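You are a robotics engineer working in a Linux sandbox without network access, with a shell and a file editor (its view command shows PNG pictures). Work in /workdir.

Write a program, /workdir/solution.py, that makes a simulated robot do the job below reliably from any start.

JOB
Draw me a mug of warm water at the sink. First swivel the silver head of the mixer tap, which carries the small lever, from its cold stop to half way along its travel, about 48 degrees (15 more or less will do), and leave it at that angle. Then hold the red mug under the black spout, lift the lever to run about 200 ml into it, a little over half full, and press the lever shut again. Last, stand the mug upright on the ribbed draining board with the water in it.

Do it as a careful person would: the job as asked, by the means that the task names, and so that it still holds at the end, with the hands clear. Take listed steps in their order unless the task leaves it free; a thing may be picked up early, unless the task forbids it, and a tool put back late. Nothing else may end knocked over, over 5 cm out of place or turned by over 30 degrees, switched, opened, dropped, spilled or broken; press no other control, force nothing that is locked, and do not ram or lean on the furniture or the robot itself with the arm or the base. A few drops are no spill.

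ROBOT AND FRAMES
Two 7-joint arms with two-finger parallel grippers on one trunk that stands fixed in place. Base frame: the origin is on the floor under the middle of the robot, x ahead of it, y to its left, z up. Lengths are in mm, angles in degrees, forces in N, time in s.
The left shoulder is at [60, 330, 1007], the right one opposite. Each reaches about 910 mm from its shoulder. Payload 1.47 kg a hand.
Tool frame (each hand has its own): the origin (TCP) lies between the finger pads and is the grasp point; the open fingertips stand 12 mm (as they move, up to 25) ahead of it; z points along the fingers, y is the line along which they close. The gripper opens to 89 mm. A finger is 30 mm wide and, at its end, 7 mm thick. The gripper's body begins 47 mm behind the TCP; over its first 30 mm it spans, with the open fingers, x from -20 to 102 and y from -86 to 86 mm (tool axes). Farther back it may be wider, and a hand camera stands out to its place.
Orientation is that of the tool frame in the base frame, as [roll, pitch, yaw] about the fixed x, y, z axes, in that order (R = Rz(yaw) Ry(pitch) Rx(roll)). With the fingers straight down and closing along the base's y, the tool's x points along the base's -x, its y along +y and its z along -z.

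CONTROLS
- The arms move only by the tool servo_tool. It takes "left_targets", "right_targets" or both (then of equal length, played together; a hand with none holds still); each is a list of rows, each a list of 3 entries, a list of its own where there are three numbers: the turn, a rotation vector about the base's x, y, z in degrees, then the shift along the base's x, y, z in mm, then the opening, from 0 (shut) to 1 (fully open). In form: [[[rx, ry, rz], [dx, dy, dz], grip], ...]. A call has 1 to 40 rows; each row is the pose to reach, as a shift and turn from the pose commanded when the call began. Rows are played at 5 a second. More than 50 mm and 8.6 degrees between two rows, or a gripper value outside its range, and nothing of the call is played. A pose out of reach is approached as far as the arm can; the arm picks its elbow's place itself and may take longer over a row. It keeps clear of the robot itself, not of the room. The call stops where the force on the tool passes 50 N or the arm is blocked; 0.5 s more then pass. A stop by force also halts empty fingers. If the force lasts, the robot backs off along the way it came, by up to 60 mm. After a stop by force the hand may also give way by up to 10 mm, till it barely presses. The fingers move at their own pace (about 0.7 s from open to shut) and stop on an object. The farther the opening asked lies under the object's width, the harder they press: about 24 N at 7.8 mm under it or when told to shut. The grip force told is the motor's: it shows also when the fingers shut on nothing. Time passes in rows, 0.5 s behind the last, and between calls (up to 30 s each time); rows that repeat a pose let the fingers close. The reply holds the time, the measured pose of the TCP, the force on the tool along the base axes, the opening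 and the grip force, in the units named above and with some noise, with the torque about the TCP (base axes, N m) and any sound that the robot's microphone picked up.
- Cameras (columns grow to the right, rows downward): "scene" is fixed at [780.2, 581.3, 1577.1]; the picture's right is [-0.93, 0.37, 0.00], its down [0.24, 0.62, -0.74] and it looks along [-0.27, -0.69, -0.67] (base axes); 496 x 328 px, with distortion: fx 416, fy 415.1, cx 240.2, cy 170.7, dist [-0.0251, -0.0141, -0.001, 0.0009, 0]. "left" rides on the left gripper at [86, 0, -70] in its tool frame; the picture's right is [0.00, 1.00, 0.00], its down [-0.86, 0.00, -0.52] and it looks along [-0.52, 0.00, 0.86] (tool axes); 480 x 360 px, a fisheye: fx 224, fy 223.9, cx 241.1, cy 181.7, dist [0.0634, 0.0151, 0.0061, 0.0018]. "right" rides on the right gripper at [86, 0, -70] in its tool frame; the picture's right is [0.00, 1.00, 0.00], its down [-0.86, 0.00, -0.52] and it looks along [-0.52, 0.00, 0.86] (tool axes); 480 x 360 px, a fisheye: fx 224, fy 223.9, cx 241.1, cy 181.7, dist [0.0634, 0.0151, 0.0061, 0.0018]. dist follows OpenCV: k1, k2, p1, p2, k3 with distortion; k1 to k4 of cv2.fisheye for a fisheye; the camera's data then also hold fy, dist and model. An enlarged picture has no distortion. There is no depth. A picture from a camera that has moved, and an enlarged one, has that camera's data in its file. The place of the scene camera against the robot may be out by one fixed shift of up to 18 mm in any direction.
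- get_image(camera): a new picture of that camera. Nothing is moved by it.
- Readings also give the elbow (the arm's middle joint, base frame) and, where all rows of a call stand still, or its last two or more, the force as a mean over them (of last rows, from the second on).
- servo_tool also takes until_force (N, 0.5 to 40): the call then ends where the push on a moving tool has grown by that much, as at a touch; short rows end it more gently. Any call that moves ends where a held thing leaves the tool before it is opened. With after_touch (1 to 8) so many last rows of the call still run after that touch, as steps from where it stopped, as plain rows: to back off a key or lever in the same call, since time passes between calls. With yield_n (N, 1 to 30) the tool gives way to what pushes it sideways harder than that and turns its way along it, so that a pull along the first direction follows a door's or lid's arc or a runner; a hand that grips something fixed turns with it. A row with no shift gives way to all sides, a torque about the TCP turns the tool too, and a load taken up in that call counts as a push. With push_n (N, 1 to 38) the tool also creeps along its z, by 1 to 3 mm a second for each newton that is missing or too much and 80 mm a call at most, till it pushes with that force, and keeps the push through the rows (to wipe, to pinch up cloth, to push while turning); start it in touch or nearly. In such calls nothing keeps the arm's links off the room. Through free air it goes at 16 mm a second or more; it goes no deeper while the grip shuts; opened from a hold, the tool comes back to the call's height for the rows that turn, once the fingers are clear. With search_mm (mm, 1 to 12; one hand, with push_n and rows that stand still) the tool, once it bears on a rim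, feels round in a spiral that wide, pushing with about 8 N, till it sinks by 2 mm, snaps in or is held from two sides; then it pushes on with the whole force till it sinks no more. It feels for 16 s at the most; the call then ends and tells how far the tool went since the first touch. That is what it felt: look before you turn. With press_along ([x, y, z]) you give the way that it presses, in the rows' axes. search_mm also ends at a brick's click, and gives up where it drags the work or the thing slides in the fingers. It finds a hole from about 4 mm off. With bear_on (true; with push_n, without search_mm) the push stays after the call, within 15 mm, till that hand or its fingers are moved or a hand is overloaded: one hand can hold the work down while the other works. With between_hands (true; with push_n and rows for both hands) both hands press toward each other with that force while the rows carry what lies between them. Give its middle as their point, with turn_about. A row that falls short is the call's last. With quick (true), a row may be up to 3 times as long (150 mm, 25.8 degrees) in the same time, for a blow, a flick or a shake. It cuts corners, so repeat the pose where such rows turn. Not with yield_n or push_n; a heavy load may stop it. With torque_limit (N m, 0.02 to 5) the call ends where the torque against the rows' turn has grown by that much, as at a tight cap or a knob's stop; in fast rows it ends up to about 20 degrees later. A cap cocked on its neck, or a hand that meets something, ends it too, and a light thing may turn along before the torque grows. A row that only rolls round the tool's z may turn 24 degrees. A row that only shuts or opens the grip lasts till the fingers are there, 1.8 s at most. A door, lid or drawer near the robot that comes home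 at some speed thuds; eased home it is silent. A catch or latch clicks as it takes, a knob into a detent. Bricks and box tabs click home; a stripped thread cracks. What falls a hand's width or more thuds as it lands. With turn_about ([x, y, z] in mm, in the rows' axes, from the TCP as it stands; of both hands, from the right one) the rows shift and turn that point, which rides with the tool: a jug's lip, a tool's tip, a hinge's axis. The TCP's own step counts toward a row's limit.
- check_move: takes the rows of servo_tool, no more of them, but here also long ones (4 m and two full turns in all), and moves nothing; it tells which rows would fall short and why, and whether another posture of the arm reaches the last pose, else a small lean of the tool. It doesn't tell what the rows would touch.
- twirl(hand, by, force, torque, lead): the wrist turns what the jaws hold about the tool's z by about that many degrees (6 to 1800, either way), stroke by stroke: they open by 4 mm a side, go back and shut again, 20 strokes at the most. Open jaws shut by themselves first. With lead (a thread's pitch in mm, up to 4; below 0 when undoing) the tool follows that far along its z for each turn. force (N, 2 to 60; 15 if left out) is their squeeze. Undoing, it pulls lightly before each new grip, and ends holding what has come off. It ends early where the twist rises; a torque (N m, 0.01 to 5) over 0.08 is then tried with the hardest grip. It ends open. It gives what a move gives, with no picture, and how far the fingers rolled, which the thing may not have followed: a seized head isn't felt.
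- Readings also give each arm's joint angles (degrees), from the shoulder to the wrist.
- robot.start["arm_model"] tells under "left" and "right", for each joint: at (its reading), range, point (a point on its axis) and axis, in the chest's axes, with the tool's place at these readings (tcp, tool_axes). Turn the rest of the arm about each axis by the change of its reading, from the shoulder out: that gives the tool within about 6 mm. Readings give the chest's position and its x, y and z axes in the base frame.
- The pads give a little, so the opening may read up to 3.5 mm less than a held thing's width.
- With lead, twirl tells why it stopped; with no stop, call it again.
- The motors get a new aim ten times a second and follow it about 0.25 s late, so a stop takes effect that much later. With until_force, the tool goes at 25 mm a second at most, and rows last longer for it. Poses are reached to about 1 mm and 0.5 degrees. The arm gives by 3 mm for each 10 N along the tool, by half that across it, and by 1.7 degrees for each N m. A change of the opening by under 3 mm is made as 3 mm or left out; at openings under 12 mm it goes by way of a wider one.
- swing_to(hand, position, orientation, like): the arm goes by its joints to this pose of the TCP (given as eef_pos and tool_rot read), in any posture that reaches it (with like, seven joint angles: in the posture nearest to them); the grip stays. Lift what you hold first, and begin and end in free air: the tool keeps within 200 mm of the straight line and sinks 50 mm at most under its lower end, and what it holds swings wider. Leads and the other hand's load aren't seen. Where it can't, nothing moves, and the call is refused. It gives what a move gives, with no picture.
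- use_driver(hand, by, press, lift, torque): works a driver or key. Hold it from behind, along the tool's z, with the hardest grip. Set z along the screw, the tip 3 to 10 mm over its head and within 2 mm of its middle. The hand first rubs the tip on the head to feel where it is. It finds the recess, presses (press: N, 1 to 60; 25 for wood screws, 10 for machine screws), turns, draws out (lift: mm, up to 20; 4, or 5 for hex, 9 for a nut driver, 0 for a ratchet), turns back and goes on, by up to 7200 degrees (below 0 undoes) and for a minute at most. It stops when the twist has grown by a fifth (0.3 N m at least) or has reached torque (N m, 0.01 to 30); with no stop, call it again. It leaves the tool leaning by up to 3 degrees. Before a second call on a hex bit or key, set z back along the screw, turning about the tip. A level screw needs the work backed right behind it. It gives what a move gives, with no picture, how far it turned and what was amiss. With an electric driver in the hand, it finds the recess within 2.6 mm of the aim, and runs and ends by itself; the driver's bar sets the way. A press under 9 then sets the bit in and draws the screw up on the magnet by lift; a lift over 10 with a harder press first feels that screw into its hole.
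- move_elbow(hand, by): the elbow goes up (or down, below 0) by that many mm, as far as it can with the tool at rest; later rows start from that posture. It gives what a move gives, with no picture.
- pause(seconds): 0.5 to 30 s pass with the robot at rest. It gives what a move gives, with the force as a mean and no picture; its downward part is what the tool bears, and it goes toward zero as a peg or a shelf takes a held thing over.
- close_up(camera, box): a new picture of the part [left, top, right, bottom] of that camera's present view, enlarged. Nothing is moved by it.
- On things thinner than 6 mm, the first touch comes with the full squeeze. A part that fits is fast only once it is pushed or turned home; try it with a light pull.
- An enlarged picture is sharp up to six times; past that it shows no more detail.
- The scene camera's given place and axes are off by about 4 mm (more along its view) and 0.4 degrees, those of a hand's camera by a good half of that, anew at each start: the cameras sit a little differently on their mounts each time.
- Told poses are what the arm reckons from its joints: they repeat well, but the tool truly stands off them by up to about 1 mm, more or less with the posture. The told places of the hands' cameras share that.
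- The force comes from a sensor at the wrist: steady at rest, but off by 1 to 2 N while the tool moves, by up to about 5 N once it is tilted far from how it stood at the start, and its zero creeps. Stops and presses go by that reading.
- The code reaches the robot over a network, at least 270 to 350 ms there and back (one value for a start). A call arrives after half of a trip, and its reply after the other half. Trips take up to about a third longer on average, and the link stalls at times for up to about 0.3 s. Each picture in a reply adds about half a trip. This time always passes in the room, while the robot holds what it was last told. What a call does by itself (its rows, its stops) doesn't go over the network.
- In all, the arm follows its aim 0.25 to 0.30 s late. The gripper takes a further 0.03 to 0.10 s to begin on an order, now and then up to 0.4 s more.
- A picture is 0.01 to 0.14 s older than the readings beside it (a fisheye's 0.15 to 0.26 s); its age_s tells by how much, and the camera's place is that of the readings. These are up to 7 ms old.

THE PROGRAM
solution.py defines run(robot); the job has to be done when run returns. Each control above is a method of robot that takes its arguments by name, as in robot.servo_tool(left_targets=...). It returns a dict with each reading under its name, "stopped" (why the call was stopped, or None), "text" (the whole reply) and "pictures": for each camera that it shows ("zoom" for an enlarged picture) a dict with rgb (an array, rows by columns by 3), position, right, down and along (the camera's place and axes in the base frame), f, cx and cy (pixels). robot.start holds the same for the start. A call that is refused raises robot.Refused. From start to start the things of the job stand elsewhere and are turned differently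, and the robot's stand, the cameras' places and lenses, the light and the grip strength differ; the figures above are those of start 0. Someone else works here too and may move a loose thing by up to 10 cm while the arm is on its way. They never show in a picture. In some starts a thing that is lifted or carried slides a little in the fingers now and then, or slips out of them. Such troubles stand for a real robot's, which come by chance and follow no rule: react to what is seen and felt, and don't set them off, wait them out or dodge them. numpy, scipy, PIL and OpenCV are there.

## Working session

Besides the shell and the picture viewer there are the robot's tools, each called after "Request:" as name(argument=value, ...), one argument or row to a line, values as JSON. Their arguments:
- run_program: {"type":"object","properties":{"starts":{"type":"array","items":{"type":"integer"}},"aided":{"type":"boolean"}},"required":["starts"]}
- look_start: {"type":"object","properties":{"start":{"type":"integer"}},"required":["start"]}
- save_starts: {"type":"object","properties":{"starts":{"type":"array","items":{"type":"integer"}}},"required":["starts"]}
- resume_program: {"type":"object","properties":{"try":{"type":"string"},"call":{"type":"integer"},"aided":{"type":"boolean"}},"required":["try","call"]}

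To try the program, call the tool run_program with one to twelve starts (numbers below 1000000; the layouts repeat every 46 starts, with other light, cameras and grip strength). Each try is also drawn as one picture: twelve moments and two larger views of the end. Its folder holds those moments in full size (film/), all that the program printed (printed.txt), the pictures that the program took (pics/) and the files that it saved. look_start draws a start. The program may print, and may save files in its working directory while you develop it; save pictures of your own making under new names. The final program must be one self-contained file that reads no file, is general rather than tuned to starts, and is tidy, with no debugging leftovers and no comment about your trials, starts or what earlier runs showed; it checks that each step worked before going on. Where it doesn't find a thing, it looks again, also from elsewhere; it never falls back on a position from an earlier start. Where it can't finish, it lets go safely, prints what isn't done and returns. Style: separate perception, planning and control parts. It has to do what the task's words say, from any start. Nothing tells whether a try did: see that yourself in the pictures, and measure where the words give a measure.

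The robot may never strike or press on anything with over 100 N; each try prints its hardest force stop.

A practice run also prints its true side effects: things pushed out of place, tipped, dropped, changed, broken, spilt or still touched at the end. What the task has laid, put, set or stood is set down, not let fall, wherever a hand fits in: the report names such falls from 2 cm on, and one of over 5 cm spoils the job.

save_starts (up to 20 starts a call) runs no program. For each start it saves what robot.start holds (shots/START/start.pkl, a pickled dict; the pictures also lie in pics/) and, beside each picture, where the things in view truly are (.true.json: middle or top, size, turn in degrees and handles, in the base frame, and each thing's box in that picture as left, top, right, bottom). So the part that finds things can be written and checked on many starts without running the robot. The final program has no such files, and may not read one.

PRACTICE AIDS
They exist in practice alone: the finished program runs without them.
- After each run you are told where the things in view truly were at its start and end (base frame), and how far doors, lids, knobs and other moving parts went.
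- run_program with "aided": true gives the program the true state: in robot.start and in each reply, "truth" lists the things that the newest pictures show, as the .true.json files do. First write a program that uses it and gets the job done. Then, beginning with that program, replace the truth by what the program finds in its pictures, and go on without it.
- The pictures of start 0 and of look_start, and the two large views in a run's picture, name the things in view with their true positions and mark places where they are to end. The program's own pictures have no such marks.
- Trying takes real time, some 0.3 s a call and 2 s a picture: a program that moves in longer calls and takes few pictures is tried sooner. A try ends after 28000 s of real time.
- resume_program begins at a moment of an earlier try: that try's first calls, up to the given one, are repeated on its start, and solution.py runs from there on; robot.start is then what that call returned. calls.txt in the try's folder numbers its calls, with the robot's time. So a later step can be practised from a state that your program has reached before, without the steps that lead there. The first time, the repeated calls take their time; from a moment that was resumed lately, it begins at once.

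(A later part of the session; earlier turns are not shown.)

Request:
run_program(
  starts=[13,14,15,16,17,18,19,20,21,23,24,25],
  aided=true,
)

```text
start 13: the program ran to its end; ended at 201 s after 115 calls; force stops 0; side effects: none; picture: runs/015_start13/film.png
truly, at the start (base frame, mm): tap heat knob middle [697.0, -10.0, 926.0], turned to -0.0 degrees (shut 0.0, open 95.0); mug middle [363.0, 246.0, 907.0], turned 130.0 degrees; draining board top [365.0, 185.0, 860.0], turned -90.0 degrees; tap spout middle [643.0, -64.0, 1106.0], turned to 0.0 degrees (shut -100.0, open 60.0); sponge middle [533.0, 136.0, 880.0]; hand soap pump middle [748.0, -323.0, 999.0], slid to -0.0 (shut 0.0, open 11.0); sponge cloth middle [531.0, 126.0, 865.0], its own corners [[475.0, 217.0, 862.0], [469.0, 38.0, 862.0], [477.0, 40.0, 866.0], [483.0, 218.0, 866.0]], 53% lying open; dish spray trigger middle [779.0, -150.0, 1027.0], turned to -0.0 degrees (shut 0.0, open 20.0); hand soap bottle middle [749.0, -326.0, 921.0], turned -90.0 degrees; tap lever middle [699.0, -53.0, 961.0], turned to 0.0 degrees (shut 0.0, open 30.0)
truly, at the end (base frame, mm): tap heat knob middle [697.0, -10.0, 926.0], turned to 48.9 degrees (shut 0.0, open 95.0); mug middle [376.0, 214.0, 907.0], turned 60.0 degrees; draining board top [365.0, 185.0, 860.0], turned -90.0 degrees; pot lid middle [660.0, 499.0, 995.0], turned -90.0 degrees; glass cooker lid middle [804.0, 649.0, 1171.0], turned to 90.0 degrees (shut 0.0, open 91.0); belly pot middle [660.0, 499.0, 927.0], turned -138.0 degrees; small burner cap middle [405.0, 499.0, 864.0], turned -90.0 degrees; pan support middle [405.0, 499.0, 862.0], turned -90.0 degrees; tap spout middle [643.0, -64.0, 1106.0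], turned to 0.0 degrees (shut -100.0, open 60.0); pan support middle [660.0, 499.0, 862.0], turned -90.0 degrees
truly, parts that move: tap heat knob turns from 0 (shut) to 95 (open) degrees: -0 at the start, -0 to 50.2 on the way, 48.9 at the end; tap spout turns from -100 (shut) to 60 (open) degrees: 0 at the start, 0 to 0 on the way, 0 at the end; hand soap pump slides from 0 (shut) to 11 (open) mm: -0 at the start, -0 to -0 on the way, -0 at the end; dish spray trigger turns from 0 (shut) to 20 (open) degrees: -0 at the start, -0 to -0 on the way, -0 at the end; tap lever turns from 0 (shut) to 30 (open) degrees: 0 at the start, 0 to 7.3 on the way, 0 at the end; glass cooker lid turns from 0 (shut) to 91 (open) degrees: 90 at the start, 90 to 90 on the way, 90 at the end; oven knob turns from 0 (shut) to 240 (open) degrees: 0 at the start, 0 to 0 on the way, 0 at the end
The head stands 49 degrees from its cold stop.
Trying again: the mug has slid in the fingers.
The mug holds 227 ml.

start 14: the program ran to its end; ended at 238 s after 141 calls; force stops 0; side effects: none; picture: runs/015_start14/film.png
truly, at the start (base frame, mm): tap heat knob middle [797.0, -10.0, 926.0], turned to -0.0 degrees (shut 0.0, open 95.0); mug middle [487.0, 142.0, 907.0], turned -23.0 degrees; draining board top [465.0, 185.0, 860.0], turned -90.0 degrees; tap spout middle [743.0, -64.0, 1106.0], turned to 0.0 degrees (shut -100.0, open 60.0)
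truly, at the end (base frame, mm): tap heat knob middle [797.0, -10.0, 926.0], turned to 48.2 degrees (shut 0.0, open 95.0); mug middle [478.0, 151.0, 907.0], turned 49.0 degrees; draining board top [465.0, 185.0, 860.0], turned -90.0 degrees; small burner cap middle [505.0, 499.0, 864.0], turned -90.0 degrees; pot lid middle [760.0, 499.0, 995.0], turned -90.0 degrees; pan support middle [505.0, 499.0, 862.0], turned -90.0 degrees; belly pot middle [760.0, 499.0, 927.0], turned -138.0 degrees
truly, parts that move: tap heat knob turns from 0 (shut) to 95 (open) degrees: -0 at the start, -0 to 49.2 on the way, 48.2 at the end; tap spout turns from -100 (shut) to 60 (open) degrees: 0 at the start, 0 to 0 on the way, 0 at the end; tap lever turns from 0 (shut) to 30 (open) degrees: 0 at the start, 0 to 7.9 on the way, -0 at the end; dish spray trigger turns from 0 (shut) to 20 (open) degrees: -0 at the start, -0 to -0 on the way, -0 at the end; hand soap pump slides from 0 (shut) to 11 (open) mm: -0 at the start, -0 to -0 on the way, -0 at the end; oven knob turns from 0 (shut) to 240 (open) degrees: 0 at the start, 0 to 0 on the way, 0 at the end
The head stands 48 degrees from its cold stop.
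Trying again: the mug has slid in the fingers.
Trying again: the mug has slid in the fingers.
The mug holds 193 ml.

start 15: the program ran to its end; ended at 183 s after 101 calls; force stops 0; side effects: none; picture: runs/015_start15/film.png
truly, at the start (base frame, mm): tap heat knob middle [797.0, -10.0, 926.0], turned to -0.0 degrees (shut 0.0, open 95.0); mug middle [440.0, 62.0, 907.0], turned -105.0 degrees; draining board top [465.0, 185.0, 860.0], turned -90.0 degrees; tap spout middle [743.0, -64.0, 1106.0], turned to 0.0 degrees (shut -100.0, open 60.0); sponge middle [633.0, 136.0, 880.0]; sponge cloth middle [631.0, 126.0, 865.0], its own corners [[575.0, 217.0, 862.0], [569.0, 38.0, 862.0], [577.0, 40.0, 866.0], [583.0, 218.0, 866.0]], 53% lying open
truly, at the end (base frame, mm): tap heat knob middle [797.0, -10.0, 926.0], turned to 49.9 degrees (shut 0.0, open 95.0); mug middle [478.0, 152.0, 907.0], turned 49.0 degrees; draining board top [465.0, 185.0, 860.0], turned -90.0 degrees; small burner cap middle [505.0, 499.0, 864.0], turned -90.0 degrees; pot lid middle [760.0, 499.0, 995.0], turned -90.0 degrees; pan support middle [505.0, 499.0, 862.0], turned -90.0 degrees; belly pot middle [760.0, 499.0, 927.0], turned -138.0 degrees
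truly, parts that move: tap heat knob turns from 0 (shut) to 95 (open) degrees: -0 at the start, -0 to 50.5 on the way, 49.9 at the end; tap spout turns from -100 (shut) to 60 (open) degrees: 0 at the start, 0 to 0 on the way, 0 at the end; tap lever turns from 0 (shut) to 30 (open) degrees: 0 at the start, 0 to 7.3 on the way, 0 at the end; dish spray trigger turns from 0 (shut) to 20 (open) degrees: -0 at the start, -0 to -0 on the way, -0 at the end; hand soap pump slides from 0 (shut) to 11 (open) mm: -0 at the start, -0 to -0 on the way, -0 at the end; oven knob turns from 0 (shut) to 240 (open) degrees: 0 at the start, 0 to 0 on the way, 0 at the end
The head stands 50 degrees from its cold stop.
Trying again: the mug has moved.
The mug holds 223 ml.

start 16: the program ran to its end; ended at 166 s after 93 calls; force stops 0; side effects: none; picture: runs/015_start16/film.png
truly, at the start (base frame, mm): tap heat knob middle [747.0, -10.0, 926.0], turned to -0.0 degrees (shut 0.0, open 95.0); mug middle [426.0, 243.0, 907.0], turned 98.0 degrees; draining board top [415.0, 185.0, 860.0], turned -90.0 degrees; tap spout middle [693.0, -64.0, 1106.0], turned to 0.0 degrees (shut -100.0, open 60.0); sponge middle [583.0, 136.0, 880.0]; sponge cloth middle [581.0, 126.0, 865.0], its own corners [[525.0, 217.0, 862.0], [519.0, 38.0, 862.0], [527.0, 40.0, 866.0], [533.0, 218.0, 866.0]], 53% lying open; tap lever middle [749.0, -53.0, 961.0], turned to 0.0 degrees (shut 0.0, open 30.0)
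truly, at the end (base frame, mm): tap heat knob middle [747.0, -10.0, 926.0], turned to 48.9 degrees (shut 0.0, open 95.0); mug middle [428.0, 188.0, 907.0], turned 55.0 degrees; draining board top [415.0, 185.0, 860.0], turned -90.0 degrees; pot lid middle [710.0, 499.0, 995.0], turned -90.0 degrees; small burner cap middle [455.0, 499.0, 864.0], turned -90.0 degrees; pan support middle [455.0, 499.0, 862.0], turned -90.0 degrees; belly pot middle [710.0, 499.0, 927.0], turned -138.0 degrees; glass cooker lid middle [854.0, 649.0, 1171.0], turned to 90.0 degrees (shut 0.0, open 91.0); tap spout middle [693.0, -64.0, 1106.0], turned to 0.0 degrees (shut -100.0, open 60.0)
truly, parts that move: tap heat knob turns from 0 (shut) to 95 (open) degrees: -0 at the start, -0 to 49.9 on the way, 48.9 at the end; tap spout turns from -100 (shut) to 60 (open) degrees: 0 at the start, 0 to 0 on the way, 0 at the end; tap lever turns from 0 (shut) to 30 (open) degrees: 0 at the start, 0 to 7.1 on the way, 0 at the end; dish spray trigger turns from 0 (shut) to 20 (open) degrees: -0 at the start, -0 to -0 on the way, -0 at the end; hand soap pump slides from 0 (shut) to 11 (open) mm: -0 at the start, -0 to -0 on the way, -0 at the end; oven knob turns from 0 (shut) to 240 (open) degrees: 0 at the start, 0 to 0 on the way, 0 at the end; glass cooker lid turns from 0 (shut) to 91 (open) degrees: 90 at the start, 90 to 90 on the way, 90 at the end
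The head stands 49 degrees from its cold stop.
The mug holds 211 ml.

start 17: the program ran to its end; ended at 161 s after 92 calls; force stops 0; side effects: none; picture: runs/015_start17/film.png
truly, at the start (base frame, mm): tap heat knob middle [847.0, -60.0, 926.0], turned to -0.0 degrees (shut 0.0, open 95.0); mug middle [458.0, 217.0, 907.0], turned 93.0 degrees; draining board top [515.0, 135.0, 860.0], turned -90.0 degrees; sponge middle [683.0, 86.0, 880.0]; oven knob middle [387.0, 375.0, 790.0], turned to 0.0 degrees (shut 0.0, open 240.0); sponge cloth middle [681.0, 76.0, 865.0], its own corners [[625.0, 167.0, 862.0], [619.0, -12.0, 862.0], [627.0, -10.0, 866.0], [633.0, 168.0, 866.0]], 53% lying open
truly, at the end (base frame, mm): tap heat knob middle [847.0, -60.0, 926.0], turned to 49.2 degrees (shut 0.0, open 95.0); mug middle [533.0, 100.0, 907.0], turned 43.0 degrees; draining board top [515.0, 135.0, 860.0], turned -90.0 degrees; small burner cap middle [555.0, 449.0, 864.0], turned -90.0 degrees; pan support middle [555.0, 449.0, 862.0], turned -90.0 degrees; pot lid middle [810.0, 449.0, 995.0], turned -90.0 degrees
truly, parts that move: tap heat knob turns from 0 (shut) to 95 (open) degrees: -0 at the start, -0 to 50.8 on the way, 49.2 at the end; oven knob turns from 0 (shut) to 240 (open) degrees: 0 at the start, 0 to 0 on the way, 0 at the end; tap spout turns from -100 (shut) to 60 (open) degrees: 0 at the start, 0 to 0 on the way, 0 at the end; tap lever turns from 0 (shut) to 30 (open) degrees: 0 at the start, 0 to 7.7 on the way, -0 at the end; dish spray trigger turns from 0 (shut) to 20 (open) degrees: -0 at the start, -0 to -0 on the way, -0 at the end; hand soap pump slides from 0 (shut) to 11 (open) mm: -0 at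 the start, -0 to -0 on the way, -0 at the end; back right ring knob turns from 0 (shut) to 160 (open) degrees: 0 at the start, 0 to 0 on the way, 0 at the end
The head stands 50 degrees from its cold stop.
The mug holds 202 ml.

start 18: the program ran to its end; ended at 156 s after 89 calls; force stops 0; side effects: none; picture: runs/015_start18/film.png
truly, at the start (base frame, mm): tap heat knob middle [697.0, -111.0, 926.0], turned to -0.0 degrees (shut 0.0, open 95.0); mug middle [376.0, 79.0, 907.0], turned -160.0 degrees; draining board top [365.0, 85.0, 860.0], turned -90.0 degrees; sponge middle [533.0, 36.0, 880.0]; sponge cloth middle [531.0, 26.0, 865.0], its own corners [[475.0, 117.0, 862.0], [469.0, -62.0, 862.0], [477.0, -61.0, 866.0], [483.0, 118.0, 866.0]], 53% lying open; tap spout middle [643.0, -164.0, 1106.0], turned to 0.0 degrees (shut -100.0, open 60.0); small burner cap middle [405.0, 399.0, 864.0], turned -90.0 degrees; pan support middle [405.0, 399.0, 862.0], turned -90.0 degrees; oven knob middle [237.0, 325.0, 790.0], turned to 0.0 degrees (shut 0.0, open 240.0); pot lid middle [660.0, 399.0, 995.0], turned -90.0 degrees
truly, at the end (base frame, mm): tap heat knob middle [697.0, -111.0, 926.0], turned to 49.2 degrees (shut 0.0, open 95.0); mug middle [379.0, 159.0, 907.0], turned 57.0 degrees; draining board top [365.0, 85.0, 860.0], turned -90.0 degrees; glass cooker lid middle [804.0, 549.0, 1171.0], turned to 90.0 degrees (shut 0.0, open 91.0); pot lid middle [660.0, 399.0, 995.0], turned -90.0 degrees; tap spout middle [643.0, -164.0, 1106.0], turned to 0.0 degrees (shut -100.0, open 60.0); belly pot middle [660.0, 399.0, 927.0], turned -138.0 degrees; small burner cap middle [405.0, 399.0, 864.0], turned -90.0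 degrees; pan support middle [405.0, 399.0, 862.0], turned -90.0 degrees; pan support middle [660.0, 399.0, 862.0], turned -90.0 degrees; large burner cap middle [405.0, 709.0, 864.0], turned -90.0 degrees; pan support middle [405.0, 709.0, 862.0], turned -90.0 degrees
truly, parts that move: tap heat knob turns from 0 (shut) to 95 (open) degrees: -0 at the start, -0 to 50.3 on the way, 49.2 at the end; tap spout turns from -100 (shut) to 60 (open) degrees: 0 at the start, 0 to 0 on the way, 0 at the end; oven knob turns from 0 (shut) to 240 (open) degrees: 0 at the start, 0 to 0 on the way, 0 at the end; glass cooker lid turns from 0 (shut) to 91 (open) degrees: 90 at the start, 90 to 90 on the way, 90 at the end; tap lever turns from 0 (shut) to 30 (open) degrees: 0 at the start, 0 to 7.2 on the way, 0 at the end; dish spray trigger turns from 0 (shut) to 20 (open) degrees: -0 at the start, -0 to -0 on the way, -0 at the end; hand soap pump slides from 0 (shut) to 11 (open) mm: -0 at the start, -0 to -0 on the way, -0 at the end
The head stands 49 degrees from its cold stop.
The mug holds 203 ml.

start 19: the program ran to its end; ended at 170 s after 101 calls; force stops 0; side effects: none; picture: runs/015_start19/film.png
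truly, at the start (base frame, mm): tap heat knob middle [797.0, -11.0, 926.0], turned to -0.0 degrees (shut 0.0, open 95.0); mug middle [405.0, 180.0, 907.0], turned 146.0 degrees; draining board top [465.0, 185.0, 860.0], turned -90.0 degrees; tap spout middle [743.0, -64.0, 1106.0], turned to 0.0 degrees (shut -100.0, open 60.0); sponge middle [633.0, 136.0, 880.0]; sponge cloth middle [631.0, 126.0, 865.0], its own corners [[575.0, 217.0, 862.0], [569.0, 38.0, 862.0], [577.0, 39.0, 866.0], [583.0, 218.0, 866.0]], 53% lying open
truly, at the end (base frame, mm): tap heat knob middle [797.0, -11.0, 926.0], turned to 49.8 degrees (shut 0.0, open 95.0); mug middle [479.0, 154.0, 907.0], turned 51.0 degrees; draining board top [465.0, 185.0, 860.0], turned -90.0 degrees; small burner cap middle [505.0, 499.0, 864.0], turned -90.0 degrees; pot lid middle [760.0, 499.0, 995.0], turned -90.0 degrees; pan support middle [505.0, 499.0, 862.0], turned -90.0 degrees; belly pot middle [760.0, 499.0, 927.0], turned -138.0 degrees
truly, parts that move: tap heat knob turns from 0 (shut) to 95 (open) degrees: -0 at the start, -0 to 51.2 on the way, 49.8 at the end; tap spout turns from -100 (shut) to 60 (open) degrees: 0 at the start, 0 to 0 on the way, 0 at the end; tap lever turns from 0 (shut) to 30 (open) degrees: 0 at the start, 0 to 7.8 on the way, -0 at the end; dish spray trigger turns from 0 (shut) to 20 (open) degrees: -0 at the start, -0 to -0 on the way, -0 at the end; hand soap pump slides from 0 (shut) to 11 (open) mm: -0 at the start, -0 to -0 on the way, -0 at the end; oven knob turns from 0 (shut) to 240 (open) degrees: 0 at the start, 0 to 0 on the way, 0 at the end
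The head stands 50 degrees from its cold stop.
Trying again: the mug has moved.
The mug holds 224 ml.

start 20: the program ran to its end; ended at 160 s after 88 calls; force stops 0; side effects: none; picture: runs/015_start20/film.png
truly, at the start (base frame, mm): tap heat knob middle [797.0, -11.0, 926.0], turned to -0.0 degrees (shut 0.0, open 95.0); mug middle [404.0, 173.0, 907.0], turned 135.0 degrees; draining board top [465.0, 185.0, 860.0], turned -90.0 degrees; tap spout middle [743.0, -64.0, 1106.0], turned to 0.0 degrees (shut -100.0, open 60.0); sponge middle [633.0, 136.0, 880.0]
truly, at the end (base frame, mm): tap heat knob middle [797.0, -11.0, 926.0], turned to 47.7 degrees (shut 0.0, open 95.0); mug middle [478.0, 152.0, 907.0], turned 52.0 degrees; draining board top [465.0, 185.0, 860.0], turned -90.0 degrees; small burner cap middle [505.0, 499.0, 864.0], turned -90.0 degrees; pot lid middle [760.0, 499.0, 995.0], turned -90.0 degrees; pan support middle [505.0, 499.0, 862.0], turned -90.0 degrees; belly pot middle [760.0, 499.0, 927.0], turned -138.0 degrees
truly, parts that move: tap heat knob turns from 0 (shut) to 95 (open) degrees: -0 at the start, -0 to 48.8 on the way, 47.7 at the end; tap spout turns from -100 (shut) to 60 (open) degrees: 0 at the start, 0 to 0 on the way, 0 at the end; tap lever turns from 0 (shut) to 30 (open) degrees: 0 at the start, 0 to 8 on the way, -0 at the end; dish spray trigger turns from 0 (shut) to 20 (open) degrees: -0 at the start, -0 to -0 on the way, -0 at the end; hand soap pump slides from 0 (shut) to 11 (open) mm: -0 at the start, -0 to -0 on the way, -0 at the end; oven knob turns from 0 (shut) to 240 (open) degrees: 0 at the start, 0 to 0 on the way, 0 at the end
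The head stands 48 degrees from its cold stop.
The mug holds 197 ml.

start 21: the program ran to its end; ended at 152 s after 89 calls; force stops 0; side effects: none; picture: runs/015_start21/film.png
truly, at the start (base frame, mm): tap heat knob middle [747.0, -10.0, 926.0], turned to -0.0 degrees (shut 0.0, open 95.0); mug middle [400.0, 187.0, 907.0], turned -71.0 degrees; draining board top [415.0, 185.0, 860.0], turned -90.0 degrees; tap spout middle [693.0, -64.0, 1106.0], turned to 0.0 degrees (shut -100.0, open 60.0); sponge middle [583.0, 136.0, 880.0]; sponge cloth middle [581.0, 126.0, 865.0], its own corners [[525.0, 217.0, 862.0], [519.0, 38.0, 862.0], [527.0, 40.0, 866.0], [533.0, 218.0, 866.0]], 53% lying open; tap lever middle [749.0, -53.0, 961.0], turned to 0.0 degrees (shut 0.0, open 30.0)
truly, at the end (base frame, mm): tap heat knob middle [747.0, -10.0, 926.0], turned to 49.3 degrees (shut 0.0, open 95.0); mug middle [429.0, 186.0, 907.0], turned 54.0 degrees; draining board top [415.0, 185.0, 860.0], turned -90.0 degrees; pot lid middle [710.0, 499.0, 995.0], turned -90.0 degrees; small burner cap middle [455.0, 499.0, 864.0], turned -90.0 degrees; pan support middle [455.0, 499.0, 862.0], turned -90.0 degrees; belly pot middle [710.0, 499.0, 927.0], turned -138.0 degrees; glass cooker lid middle [854.0, 649.0, 1171.0], turned to 90.0 degrees (shut 0.0, open 91.0); tap spout middle [693.0, -64.0, 1106.0], turned to 0.0 degrees (shut -100.0, open 60.0)
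truly, parts that move: tap heat knob turns from 0 (shut) to 95 (open) degrees: -0 at the start, -0 to 50.7 on the way, 49.3 at the end; tap spout turns from -100 (shut) to 60 (open) degrees: 0 at the start, 0 to 0 on the way, 0 at the end; tap lever turns from 0 (shut) to 30 (open) degrees: 0 at the start, 0 to 7.3 on the way, -0 at the end; dish spray trigger turns from 0 (shut) to 20 (open) degrees: -0 at the start, -0 to -0 on the way, -0 at the end; hand soap pump slides from 0 (shut) to 11 (open) mm: -0 at the start, -0 to -0 on the way, -0 at the end; oven knob turns from 0 (shut) to 240 (open) degrees: 0 at the start, 0 to 0 on the way, 0 at the end; glass cooker lid turns from 0 (shut) to 91 (open) degrees: 90 at the start, 90 to 90 on the way, 90 at the end
The head stands 50 degrees from its cold stop.
The mug holds 193 ml.

start 23: the program ran to its end; ended at 156 s after 89 calls; force stops 0; side effects: tea towel is still touched; picture: runs/015_start23/film.png
truly, at the start (base frame, mm): tap heat knob middle [847.0, -60.0, 926.0], turned to -0.0 degrees (shut 0.0, open 95.0); mug middle [509.0, 94.0, 907.0], turned 151.0 degrees; draining board top [515.0, 135.0, 860.0], turned -90.0 degrees
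truly, at the end (base frame, mm): tap heat knob middle [847.0, -60.0, 926.0], turned to 49.6 degrees (shut 0.0, open 95.0); mug middle [532.0, 104.0, 907.0], turned 44.0 degrees; draining board top [515.0, 135.0, 860.0], turned -90.0 degrees; small burner cap middle [555.0, 449.0, 864.0], turned -90.0 degrees; pan support middle [555.0, 449.0, 862.0], turned -90.0 degrees; pot lid middle [810.0, 449.0, 995.0], turned -90.0 degrees
truly, parts that move: tap heat knob turns from 0 (shut) to 95 (open) degrees: -0 at the start, -0 to 51 on the way, 49.6 at the end; tap spout turns from -100 (shut) to 60 (open) degrees: 0 at the start, 0 to 0 on the way, 0 at the end; tap lever turns from 0 (shut) to 30 (open) degrees: 0 at the start, 0 to 7.5 on the way, -0 at the end; dish spray trigger turns from 0 (shut) to 20 (open) degrees: -0 at the start, -0 to -0 on the way, -0 at the end; hand soap pump slides from 0 (shut) to 11 (open) mm: -0 at the start, -0 to -0 on the way, -0 at the end; oven knob turns from 0 (shut) to 240 (open) degrees: 0 at the start, 0 to 0 on the way, 0 at the end
The head stands 50 degrees from its cold stop.
The mug holds 207 ml.

start 24: the program ran to its end; ended at 171 s after 99 calls; force stops 0; side effects: none; picture: runs/015_start24/film.png
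truly, at the start (base frame, mm): tap heat knob middle [797.0, -111.0, 926.0], turned to -0.0 degrees (shut 0.0, open 95.0); mug middle [439.0, 195.0, 907.0], turned -27.0 degrees; draining board top [465.0, 85.0, 860.0], turned -90.0 degrees; tap spout middle [743.0, -164.0, 1106.0], turned to 0.0 degrees (shut -100.0, open 60.0); sponge middle [633.0, 36.0, 880.0]; sponge cloth middle [631.0, 26.0, 865.0], its own corners [[575.0, 117.0, 862.0], [569.0, -62.0, 862.0], [577.0, -61.0, 866.0], [583.0, 118.0, 866.0]], 53% lying open; small burner cap middle [505.0, 399.0, 864.0], turned -90.0 degrees; oven knob middle [337.0, 325.0, 790.0], turned to 0.0 degrees (shut 0.0, open 240.0); pan support middle [505.0, 399.0, 862.0], turned -90.0 degrees
truly, at the end (base frame, mm): tap heat knob middle [797.0, -111.0, 926.0], turned to 49.0 degrees (shut 0.0, open 95.0); mug middle [481.0, 146.0, 907.0], turned 51.0 degrees; draining board top [465.0, 85.0, 860.0], turned -90.0 degrees; small burner cap middle [505.0, 399.0, 864.0], turned -90.0 degrees; pot lid middle [760.0, 399.0, 995.0], turned -90.0 degrees; pan support middle [505.0, 399.0, 862.0], turned -90.0 degrees; glass cooker lid middle [904.0, 549.0, 1171.0], turned to 90.0 degrees (shut 0.0, open 91.0); tap spout middle [743.0, -164.0, 1106.0], turned to 0.0 degrees (shut -100.0, open 60.0); large burner cap middle [505.0, 709.0, 864.0], turned -90.0 degrees; pan support middle [505.0, 709.0, 862.0], turned -90.0 degrees; belly pot middle [760.0, 399.0, 927.0], turned -138.0 degrees
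truly, parts that move: tap heat knob turns from 0 (shut) to 95 (open) degrees: -0 at the start, -0 to 50.5 on the way, 49 at the end; tap spout turns from -100 (shut) to 60 (open) degrees: 0 at the start, 0 to 0 on the way, 0 at the end; oven knob turns from 0 (shut) to 240 (open) degrees: 0 at the start, 0 to 0 on the way, 0 at the end; glass cooker lid turns from 0 (shut) to 91 (open) degrees: 90 at the start, 90 to 90 on the way, 90 at the end; tap lever turns from 0 (shut) to 30 (open) degrees: 0 at the start, 0 to 7.7 on the way, -0 at the end; dish spray trigger turns from 0 (shut) to 20 (open) degrees: -0 at the start, -0 to -0 on the way, -0 at the end; hand soap pump slides from 0 (shut) to 11 (open) mm: -0 at the start, -0 to -0 on the way, -0 at the end; back right ring knob turns from 0 (shut) to 160 (open) degrees: 0 at the start, 0 to 0 on the way, 0 at the end
The head stands 49 degrees from its cold stop.
The mug holds 165 ml.
The mug holds 236 ml.

start 25: the program ran to its end; ended at 165 s after 90 calls; force stops 0; side effects: none; picture: runs/015_start25/film.png
truly, at the start (base frame, mm): tap heat knob middle [697.0, -61.0, 926.0], turned to -0.0 degrees (shut 0.0, open 95.0); mug middle [344.0, 42.0, 907.0], turned -121.0 degrees; draining board top [365.0, 135.0, 860.0], turned -90.0 degrees; tap spout middle [643.0, -114.0, 1106.0], turned to 0.0 degrees (shut -100.0, open 60.0); sponge middle [533.0, 86.0, 880.0]; sponge cloth middle [531.0, 76.0, 865.0], its own corners [[475.0, 167.0, 862.0], [469.0, -12.0, 862.0], [477.0, -11.0, 866.0], [483.0, 168.0, 866.0]], 53% lying open; tap lever middle [699.0, -103.0, 961.0], turned to 0.0 degrees (shut 0.0, open 30.0)
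truly, at the end (base frame, mm): tap heat knob middle [697.0, -61.0, 926.0], turned to 49.5 degrees (shut 0.0, open 95.0); mug middle [373.0, 209.0, 907.0], turned 60.0 degrees; draining board top [365.0, 135.0, 860.0], turned -90.0 degrees; pot lid middle [660.0, 449.0, 995.0], turned -90.0 degrees; glass cooker lid middle [804.0, 599.0, 1171.0], turned to 90.0 degrees (shut 0.0, open 91.0); tap spout middle [643.0, -114.0, 1106.0], turned to 0.0 degrees (shut -100.0, open 60.0); belly pot middle [660.0, 449.0, 927.0], turned -138.0 degrees; small burner cap middle [405.0, 449.0, 864.0], turned -90.0 degrees; pan support middle [405.0, 449.0, 862.0], turned -90.0 degrees; pan support middle [660.0, 449.0, 862.0], turned -90.0 degrees
truly, parts that move: tap heat knob turns from 0 (shut) to 95 (open) degrees: -0 at the start, -0 to 50.5 on the way, 49.5 at the end; tap spout turns from -100 (shut) to 60 (open) degrees: 0 at the start, 0 to 0 on the way, 0 at the end; tap lever turns from 0 (shut) to 30 (open) degrees: 0 at the start, 0 to 7 on the way, 0 at the end; glass cooker lid turns from 0 (shut) to 91 (open) degrees: 90 at the start, 90 to 90 on the way, 90 at the end; dish spray trigger turns from 0 (shut) to 20 (open) degrees: -0 at the start, -0 to -0 on the way, -0 at the end; hand soap pump slides from 0 (shut) to 11 (open) mm: -0 at the start, -0 to -0 on the way, -0 at the end; oven knob turns from 0 (shut) to 240 (open) degrees: 0 at the start, 0 to 0 on the way, 0 at the end
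The head stands 50 degrees from its cold stop.
The mug holds 203 ml.
```

```bash
cd /workdir; ls; ls runs; ls dev dev/src; cat dev/build.sh; wc -l dev/src/*
```

```text
dev
pics
runs
shots
solution.py
start0
view
002_start1
005_start0
006_start0
007_start0
008_start0
009_start0
010_start13
010_start18
010_start22
010_start3
011_start1
011_start10
011_start11
011_start12
011_start2
011_start3
011_start4
011_start5
011_start6
011_start7
011_start8
011_start9
012_start6
013_start0
013_start17
013_start6
014_start0
014_start17
014_start6
015_start13
015_start14
015_start15
015_start16
015_start17
015_start18
015_start19
015_start20
015_start21
015_start23
015_start24
015_start25
dev:
aided1.py
build.sh
calib1.py
calib2.py
common.py
lib.py
mock.py
mont.py
plansim.py
plansim2.py
plansim3.py
sim.py
sol_build.py
src
t_held.py
t_mug.py
t_tap.py
tail_dev.py
tp.py
views.py

dev/src:
a_head.py
b_things.py
c_percept.py
d_plan.py
e_control.py
f_job.py
#!/bin/bash
cd /workdir/dev; cat src/*.py > ../solution.py; [ "$1" = dev ] && cat tail_dev.py >> ../solution.py; python -m py_compile ../solution.py && wc -l ../solution.py; rm -rf ../__pycache__
   91 dev/src/a_head.py
   91 dev/src/b_things.py
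  254 dev/src/c_percept.py
  130 dev/src/d_plan.py
  118 dev/src/e_control.py
  369 dev/src/f_job.py
 1053 total
```

```bash
cd /workdir; cat dev/src/a_head.py dev/src/b_things.py dev/src/c_percept.py
```

```text
"""Draws a mug of warm water at the sink.

The left hand swivels the head of the tap and works its lever. The right hand holds the mug
under the spout and weighs the water as it runs in. Lengths are in mm, angles in degrees,
forces in N, all in the robot's base frame.
"""
from contextlib import suppress
from dataclasses import dataclass, replace

import cv2
import numpy as np
from scipy.ndimage import map_coordinates
from scipy.optimize import least_squares
from scipy.spatial.transform import Rotation


# ======================================================================================
# Geometry
# ======================================================================================

UP = np.array([0.0, 0.0, 1.0])


def wrap(angle):
    return (angle + 180.0) % 360.0 - 180.0


def unit(vectors):
    return vectors / np.linalg.norm(vectors, axis=-1, keepdims=True)


def heading(azimuth):
    """Level unit vector(s) at this azimuth."""
    angle = np.radians(azimuth)
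    return np.stack([np.cos(angle), np.sin(angle), np.zeros_like(angle)], axis=-1)


def azimuth_of(vector):
    return float(np.degrees(np.arctan2(vector[1], vector[0])))


def turn(axis, angle):
    return Rotation.from_rotvec(np.asarray(axis, float) * angle, degrees=True).as_matrix()


def turn_between(first, second):
    """The rotation vector, in degrees, that takes one orientation to the other."""
    return Rotation.from_matrix(second @ first.T).as_rotvec(degrees=True)


def tool_axes(azimuth, dip):
    """Fingers pointing to this azimuth and this far below level, hand camera uppermost."""
    along = heading(azimuth) * np.cos(np.radians(dip)) - UP * np.sin(np.radians(dip))
    closing = heading(azimuth - 90.0)
    return np.column_stack([np.cross(closing, along), closing, along])


def level_distance(first, second):
    return float(np.linalg.norm((first - second)[:2]))


def at_height(point, height):
    return np.array([point[0], point[1], height])


def grid(*axes):
    return np.stack(np.meshgrid(*axes, indexing="ij"), axis=-1)


@dataclass(frozen=True)
class Pose:
    position: np.ndarray
    axes: np.ndarray

    def shifted(self, shift):
        return Pose(self.position + shift, self.axes)

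    def raised_to(self, height):
        return Pose(at_height(self.position, height), self.axes)

    def backed(self, distance):
        """This pose, drawn back along the fingers."""
        return self.shifted(-distance * self.axes[:, 2])

    def turned(self, axis, angle, about):
        rotation = turn(axis, angle)
        return Pose(about + rotation @ (self.position - about), rotation @ self.axes)

    def toward(self, other, share):
        rotation = turn(turn_between(self.axes, other.axes), share)
        return Pose(self.position + share * (other.position - self.position), rotation @ self.axes)


# ======================================================================================
# The things of the job: their shapes are known, their places are measured
# ======================================================================================

@dataclass(frozen=True)
class Tap:
    """The mixer tap, and with it the sink unit that it is built into."""
    column: np.ndarray      # the point of the upright column's axis that is level with the head
    yaw: float              # azimuth from the front of the sink to its back
    spout_azimuth: float    # azimuth from the column to the nozzle

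    SPOUT_AT_REST = -152.8  # from the yaw
    TUBE_RADIUS = 9.7
    ARCH_RADIUS = 108.3
    ARCH_CENTRE = 159.7     # heights are counted from the head's axis
    TUBE_FOOT = 67.8
    TUBE_END = 134.3
    OUTLET = 52.0
    WORKTOP = -66.0
    HEAD_WIDTH = 42.0
    LEVER_RADIUS = 4.0
    LEVER_LENGTH = 82.0
    LEVER_UPRIGHT_AT = 50.0  # the head's angle from its cold stop at which the lever is upright

    def at(self, back, left, up):
        """Base-frame point(s) from offsets to the root of the head, along the sink's axes."""
        offset = np.stack(np.broadcast_arrays(back - 37.0, left + 2.5, up), axis=-1)
        return self.column + offset @ turn(UP, self.yaw).T

    @property
    def head_axis(self):
        """Turning about this axis takes the head from cold to hot."""
        return -heading(self.yaw)

    @property
    def head(self):
        return self.at(-13.0, 0.0, 0.0)

    @property
    def lever_pivot(self):
        return self.at(-9.0, 0.0, 0.0)

    @property
    def outlet(self):
        return self.column + 2 * self.ARCH_RADIUS * heading(self.spout_azimuth) + self.OUTLET * UP

    @property
    def worktop(self):
        return self.column[2] + self.WORKTOP

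    @property
    def rim_level(self):
        """The height of the rim of a mug that stands on the board."""
        return self.worktop + Mug.HEIGHT

    def lever_direction(self, head_angle, lift=0.0):
        shut = turn(self.head_axis, head_angle - self.LEVER_UPRIGHT_AT) @ UP
        return shut * np.cos(np.radians(lift)) + self.head_axis * np.sin(np.radians(lift))

    def tube(self):
        """Points along the middle of the black tube, from its foot to the nozzle."""
        bend = np.linspace(0.0, np.pi, 34)
        rise = np.linspace(self.TUBE_FOOT + 8, self.ARCH_CENTRE - 8, 12)
        drop = np.linspace(self.ARCH_CENTRE - 8, self.TUBE_END + 8, 2)
        out = self.ARCH_RADIUS * np.r_[0 * rise, 1 - np.cos(bend), 0 * drop + 2]
        height = np.r_[rise, self.ARCH_CENTRE + self.ARCH_RADIUS * np.sin(bend), drop]
        return self.column + np.outer(out, heading(self.spout_azimuth)) + np.outer(height, UP)


@dataclass(frozen=True)
class Mug:
    rim: np.ndarray         # the middle of the opening
    axis: np.ndarray        # from the foot to the rim
    handle: float = 0.0     # azimuth of the handle

    RADIUS = 39.0
    HEIGHT = 95.0
    LINING_RADIUS = 38.1    # where the white lining meets the red glaze on the rim
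    HANDLE_REACH = 77.0

    @property
    def lean(self):
        return float(np.degrees(np.arccos(np.clip(self.axis[2], -1.0, 1.0))))

    def spokes(self, count):
        """Unit vectors from the axis outward, all round."""
        first = unit(np.cross(self.axis, UP if self.lean > 45.0 else heading(90.0)))
        angle = np.linspace(0.0, 2 * np.pi, count, endpoint=False)
        return np.outer(np.cos(angle), first) + np.outer(np.sin(angle), np.cross(self.axis, first))


# ======================================================================================
# Perception
# ======================================================================================

class View:
    """A picture from a hand camera, whole (fisheye) or enlarged (pinhole)."""

    def __init__(self, picture, tool, mount_error):
        self.tool = tool
        self.told_position = np.array(picture["position"], float)
        self.correct(mount_error)
        self.axes = np.array([picture[name] for name in ("right", "down", "along")], float)
        self.focal = np.array([picture["f"], picture.get("fy", picture["f"])], float)
        self.centre = np.array([picture["cx"], picture["cy"]], float)
        self.fisheye = picture["dist"] if picture.get("model") == "fisheye" else None
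        rgb = cv2.GaussianBlur(np.asarray(picture["rgb"], np.float32), (0, 0), 0.8)
        red, green, blue = np.moveaxis(rgb, -1, 0)
        self.size = np.array(red.shape[::-1])
        self.shade = rgb.mean(axis=2) / 128.0
        self.redness = (red - np.maximum(green, blue)) / (red + 25.0)
        self.greenness = (green - blue) / (green + 25.0)

    def correct(self, mount_error):
        self.position = self.told_position + self.tool.axes @ mount_error

    def project(self, points):
        x, y, z = np.moveaxis((points - self.position) @ self.axes.T, -1, 0)
        off_axis = np.hypot(x, y) + 1e-9
        angle = np.minimum(np.arctan2(off_axis, z), 1.5)
        if self.fisheye is None:
            radius = np.tan(angle)
        else:
            radius = angle * np.polyval([*self.fisheye[::-1], 1.0], angle ** 2)
        return np.stack([x, y], axis=-1) * (radius / off_axis)[..., None] * self.focal + self.centre

    def sample(self, image, points):
        """What the image shows at these points in the room; NaN outside the picture."""
        column, row = np.moveaxis(self.project(points), -1, 0)
        return map_coordinates(image, [row, column], order=1, cval=np.nan)

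    def across(self, points, tangents):
        """Unit vectors square to both the tangents and the lines of sight."""
        return unit(np.cross(tangents, points - self.position))


def fit_edges(views, outline, guess, channel, least_step, reaches):
    """Adjusts a model's parameters till its outline lies on edges in the pictures.

    outline(parameters, view) gives points on the edges, and the directions in which the
    channel rises across them. Returns the parameters and the share of the visible outline
    that has found its edge.
    """
    parameters = np.array(guess, float)
    for reach in reaches:
        offsets = np.linspace(-reach, reach, 41)
        matches, visible = [], 0
        for view in views:
            points, rising = outline(parameters, view)
            probes = points[:, None] + offsets[:, None] * rising[:, None]
            image = getattr(view, channel)
            steps = (view.sample(image, probes + 0.6 * rising[:, None])
                     - view.sample(image, probes - 0.6 * rising[:, None]))
            inside = ~np.isnan(steps).any(axis=1)
            steps = np.nan_to_num(steps)
            found = inside & (steps.max(axis=1) > least_step)
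            edges = probes[np.arange(len(points)), steps.argmax(axis=1)]
            sight = unit(edges - view.position)
            normals = unit(rising - sight * np.sum(rising * sight, axis=1, keepdims=True))
            matches.append((view, found, normals[found]))
            visible += inside.sum()

        def misses(trial):
            """How far each point lies off its edge, in mm at a distance of 200 mm."""
            return np.concatenate([
                200.0 * np.sum(unit(outline(trial, view)[0][found] - view.position) * normals, axis=1)
                for view, found, normals in matches])

        if sum(found.sum() for _, found, _ in matches) < 5 * len(parameters):
            return parameters, 0.0
        parameters = least_squares(misses, parameters, loss="cauchy", f_scale=max(0.5, reach / 5)).x
    return parameters, float(np.sum(np.abs(misses(parameters)) < 1.2) / visible)


def measure_mount_error(view):
    """How far the camera sits off its told place (tool axes), from where its open fingers show.

    Gives None where the background is too dark to tell.
    """
    edges = [((10.2, 44.4, 10.9), (-10.0, 44.4, 10.9), (0.0, -0.7, 0.7), 8),
             ((-14.0, 44.4, 5.9), (-14.0, 44.4, -16.0), (-0.5, -0.85, 0.0), 7),
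             ((15.2, 52.1, 6.9), (15.2, 52.1, -3.1), (0.4, 0.9, 0.0), 4),
             ((15.2, 46.4, 10.9), (15.2, 50.1, 10.9), (0.7, 0.0, 0.7), 3)]
    points = np.vstack([np.linspace(start, end, count) for start, end, _, count in edges])
    outward = np.vstack([np.tile(direction, (count, 1)) for _, _, direction, count in edges])
    points, outward = (np.vstack([finger, finger * (1, -1, 1)]) for finger in (points, outward))
    tool = view.tool

    def outline(error, _view):
        origin = tool.position + view.position - view.told_position
        return origin + (points - error) @ tool.axes.T, outward @ tool.axes.T

    error, support = fit_edges([view], outline, np.zeros(3), "shade", 0.04, (7.0, 4.0, 2.0, 1.5))
    return error if support > 0.87 and np.linalg.norm(error) < 10.0 else None


def spout_outline(tap, view):
    """Both flanks of the black tube, and its two ends, where it enters the chrome."""
    middle = tap.tube()
    side = view.across(middle, np.gradient(middle, axis=0))
    points = [middle + tap.TUBE_RADIUS * side, middle - tap.TUBE_RADIUS * side]
    rising = [side, -side]
    for end in (tap.column + tap.TUBE_FOOT * UP, tap.outlet + (tap.TUBE_END - tap.OUTLET) * UP):
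        spokes = heading(azimuth_of(view.position - end) + np.linspace(-50.0, 50.0, 11))
        points.append(end + tap.TUBE_RADIUS * spokes)
        rising.append(np.tile(-UP, (len(spokes), 1)))
    return np.vstack(points), np.vstack(rising)


def refine_tap(views, tap, reaches):
    def shifted(parameters):
        return replace(tap, column=parameters[:3], spout_azimuth=parameters[3])

    parameters, support = fit_edges(views, lambda trial, view: spout_outline(shifted(trial), view),
                                    [*tap.column, tap.spout_azimuth], "shade", 0.04, reaches)
    return shifted(parameters) if support > 0.5 else None


def search_tap(views):
    """Finds the black arch of the spout, anywhere in front of the robot, or gives None."""
    disc = cv2.getStructuringElement(cv2.MORPH_ELLIPSE, (33, 33))
    dark_lines = [cv2.morphologyEx(np.log(view.shade + 0.15), cv2.MORPH_BLACKHAT, disc) for view in views]
    dark_lines = [cv2.GaussianBlur(np.minimum(image, 0.7), (0, 0), 2.0) for image in dark_lines]
    columns = grid(np.arange(600, 1050, 12.0), np.arange(-300, 250, 12.0), np.arange(850, 1010, 14.0))
    columns = columns.reshape(-1, 3)
    best_score, best = -1.0, None
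    for swivel in (-12.0, -6.0, 0.0, 6.0, 12.0):
        tap = Tap(np.zeros(3), 0.0, Tap.SPOUT_AT_REST + swivel)
        points = columns[:, None] + tap.tube()[::4]
        scores = sum(np.nan_to_num(view.sample(image, points)).mean(axis=1)
                     for view, image in zip(views, dark_lines))
        if scores.max() > best_score:
            best_score, best = scores.max(), replace(tap, column=columns[scores.argmax()])
    return refine_tap(views, best, (14.0, 8.0, 5.0, 3.0))


def rib_yaw(view, tap):
    """The sink's yaw, from the way the ribs of its draining board run; None if none show."""
    yaws = np.arange(-20.0, 20.1, 0.25)
    back, left = np.moveaxis(grid(np.arange(-110.0, 30.0, 2.0), np.arange(90.0, 270.0, 5.0)), -1, 0)
    contrasts = []
    for yaw in yaws:
        patch = view.sample(view.shade, replace(tap, yaw=yaw).at(back, left, tap.WORKTOP))
        contrasts.append(np.abs(np.nan_to_num(np.diff(patch, axis=0)).mean(axis=1)).std())
    if max(contrasts) < 2.0 * np.median(contrasts):
        return None
    return float(yaws[np.argmax(contrasts)])


def head_angle(view, tap):
    """How far the head stands from its cold stop, read off the streaks along its shiny lever."""
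    angles = np.arange(-6.0, 101.0, 1.0)
    lengths = np.arange(30.0, tap.LEVER_LENGTH - 2, 1.5)
    widths = np.arange(-tap.LEVER_RADIUS - 1.0, tap.LEVER_RADIUS + 1.1, 0.5)
    scores = []
    for angle in angles:
        direction = tap.lever_direction(angle)
        middle = tap.lever_pivot + np.outer(lengths, direction)
        side = view.across(middle, direction)
        patch = view.sample(view.shade, middle[:, None] + widths[:, None] * side[:, None])
        crosswise = np.abs(np.diff(patch, axis=1)).mean(axis=1)[1:]
        lengthwise = np.abs(np.diff(patch, axis=0)).mean(axis=1)
        scores.append(np.nan_to_num(np.percentile(crosswise - lengthwise / 3.0, 25)))
    scores = np.array(scores)
    best = angles[scores.argmax()]
    if scores.max() < 1.4 * max(scores[np.abs(angles - best) > 12.0].max(), 0.005):
        return None
    peak = (np.abs(angles - best) <= 8.0) * np.maximum(scores - scores.max() / 2, 0.0)
    return float(np.average(angles, weights=peak))


def refine_mug(view, mug, may_lean=False):
    """Fits the rim of a mug that is roughly known; gives None if it isn't there."""
    sideways = mug.spokes(4)[:2]
    freedoms = 5 if may_lean else 3
    round_about = mug.spokes(60)
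    glaze_shows = np.sum(round_about * unit(view.position - mug.rim - mug.RADIUS * round_about), axis=1) > -0.72

    def shifted(parameters):
        change = np.r_[parameters, np.zeros(5 - freedoms)]
        return replace(mug, rim=mug.rim + change[:3], axis=unit(mug.axis + change[3:] @ sideways / 40.0))

    def outline(parameters, _view):
        trial = shifted(parameters)
        spokes = trial.spokes(60)[glaze_shows]
        return trial.rim + trial.LINING_RADIUS * spokes, spokes

    parameters, support = fit_edges([view], outline, np.zeros(freedoms), "redness", 0.03, (8.0, 4.0, 2.5, 2.0))
    return shifted(parameters) if support > 0.55 else None


def likeliest_rim(view, rims):
    """Of these places, the one that best shows a level ring, red outside and white inside."""
    spokes = heading(np.arange(0.0, 360.0, 15.0))
    red = np.clip(view.redness, 0.0, 0.4)
    ring = np.max([view.sample(red, rims[:, None] + radius * spokes) for radius in (38.0, 39.5, 41.0)], axis=0)
    lining = view.sample(red, rims[:, None] + 33.0 * spokes)
    return rims[np.clip(np.nan_to_num(ring - lining), -0.15, 0.15).mean(axis=1).argmax()]


def search_held_mug(view, rim):
    """Finds the mug in the fingers, where it may have slid down from this place; or gives None."""
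    sideways = np.arange(-8.0, 8.1, 2.0)
    rims = rim + grid(sideways, sideways, np.arange(-46.0, 4.1, 2.0)).reshape(-1, 3)
    return refine_mug(view, Mug(likeliest_rim(view, rims), UP), may_lean=True)


def red_patch(view, tap):
    """The middle of the biggest red patch on the sink unit or beside it, or None."""
    back, left = np.moveaxis(grid(np.arange(-520.0, -10.0, 2.0), np.arange(-430.0, 470.0, 2.0)), -1, 0)
    points = tap.at(back, left, tap.WORKTOP + 60.0)
    red = (view.sample(view.redness, points) > 0.36) & (view.sample(view.greenness, points) < 0.3)
    red = cv2.morphologyEx(red.astype(np.uint8), cv2.MORPH_OPEN, np.ones((3, 3)))
    count, labels, stats, _ = cv2.connectedComponentsWithStats(red)
    if count < 2 or stats[1:, cv2.CC_STAT_AREA].max() < 30:
        return None
    return points[labels == 1 + stats[1:, cv2.CC_STAT_AREA].argmax()].mean(axis=0)


def search_mug(view, near, level):
    """Finds the rim of a mug that stands upright at this level near a point, or gives None."""
    steps = np.arange(-130.0, 130.0, 2.0)
    rims = grid(near[0] + steps, near[1] + steps, [level + Mug.HEIGHT]).reshape(-1, 3)
    return refine_mug(view, Mug(likeliest_rim(view, rims), UP))


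def handle_azimuth(view, mug):
    """The way the handle points, in a view from above; None if it doesn't show."""
    azimuths = np.arange(0.0, 360.0, 3.0)
    bow = [(52.0, -14.0), (58.0, -15.0), (64.0, -19.0), (69.0, -26.0), (72.0, -36.0)]
    points = np.stack([mug.rim + out * heading(azimuths) + up * UP for out, up in bow], axis=1)
    red = np.nan_to_num(view.sample(np.clip(view.redness, 0.2, 0.5), points), nan=0.2).mean(axis=1)
    scores = red - np.maximum(np.roll(red, 7), np.roll(red, -7))
    if scores.max() < 0.1:
        return None
    near = np.abs(wrap(azimuths - azimuths[scores.argmax()])) <= 15.0
    return azimuth_of((near * np.maximum(scores, 0.0)) @ heading(azimuths))


def is_free(view, foot, radius):
    """Whether the worktop shows, with no cloth or sponge on it, within this radius of a point."""
    points = foot + np.linspace(0.0, radius, 8)[:, None, None] * heading(np.arange(0.0, 360.0, 15.0))
    return bool(np.mean(view.sample(view.greenness, points) < 0.33) > 0.99)
```

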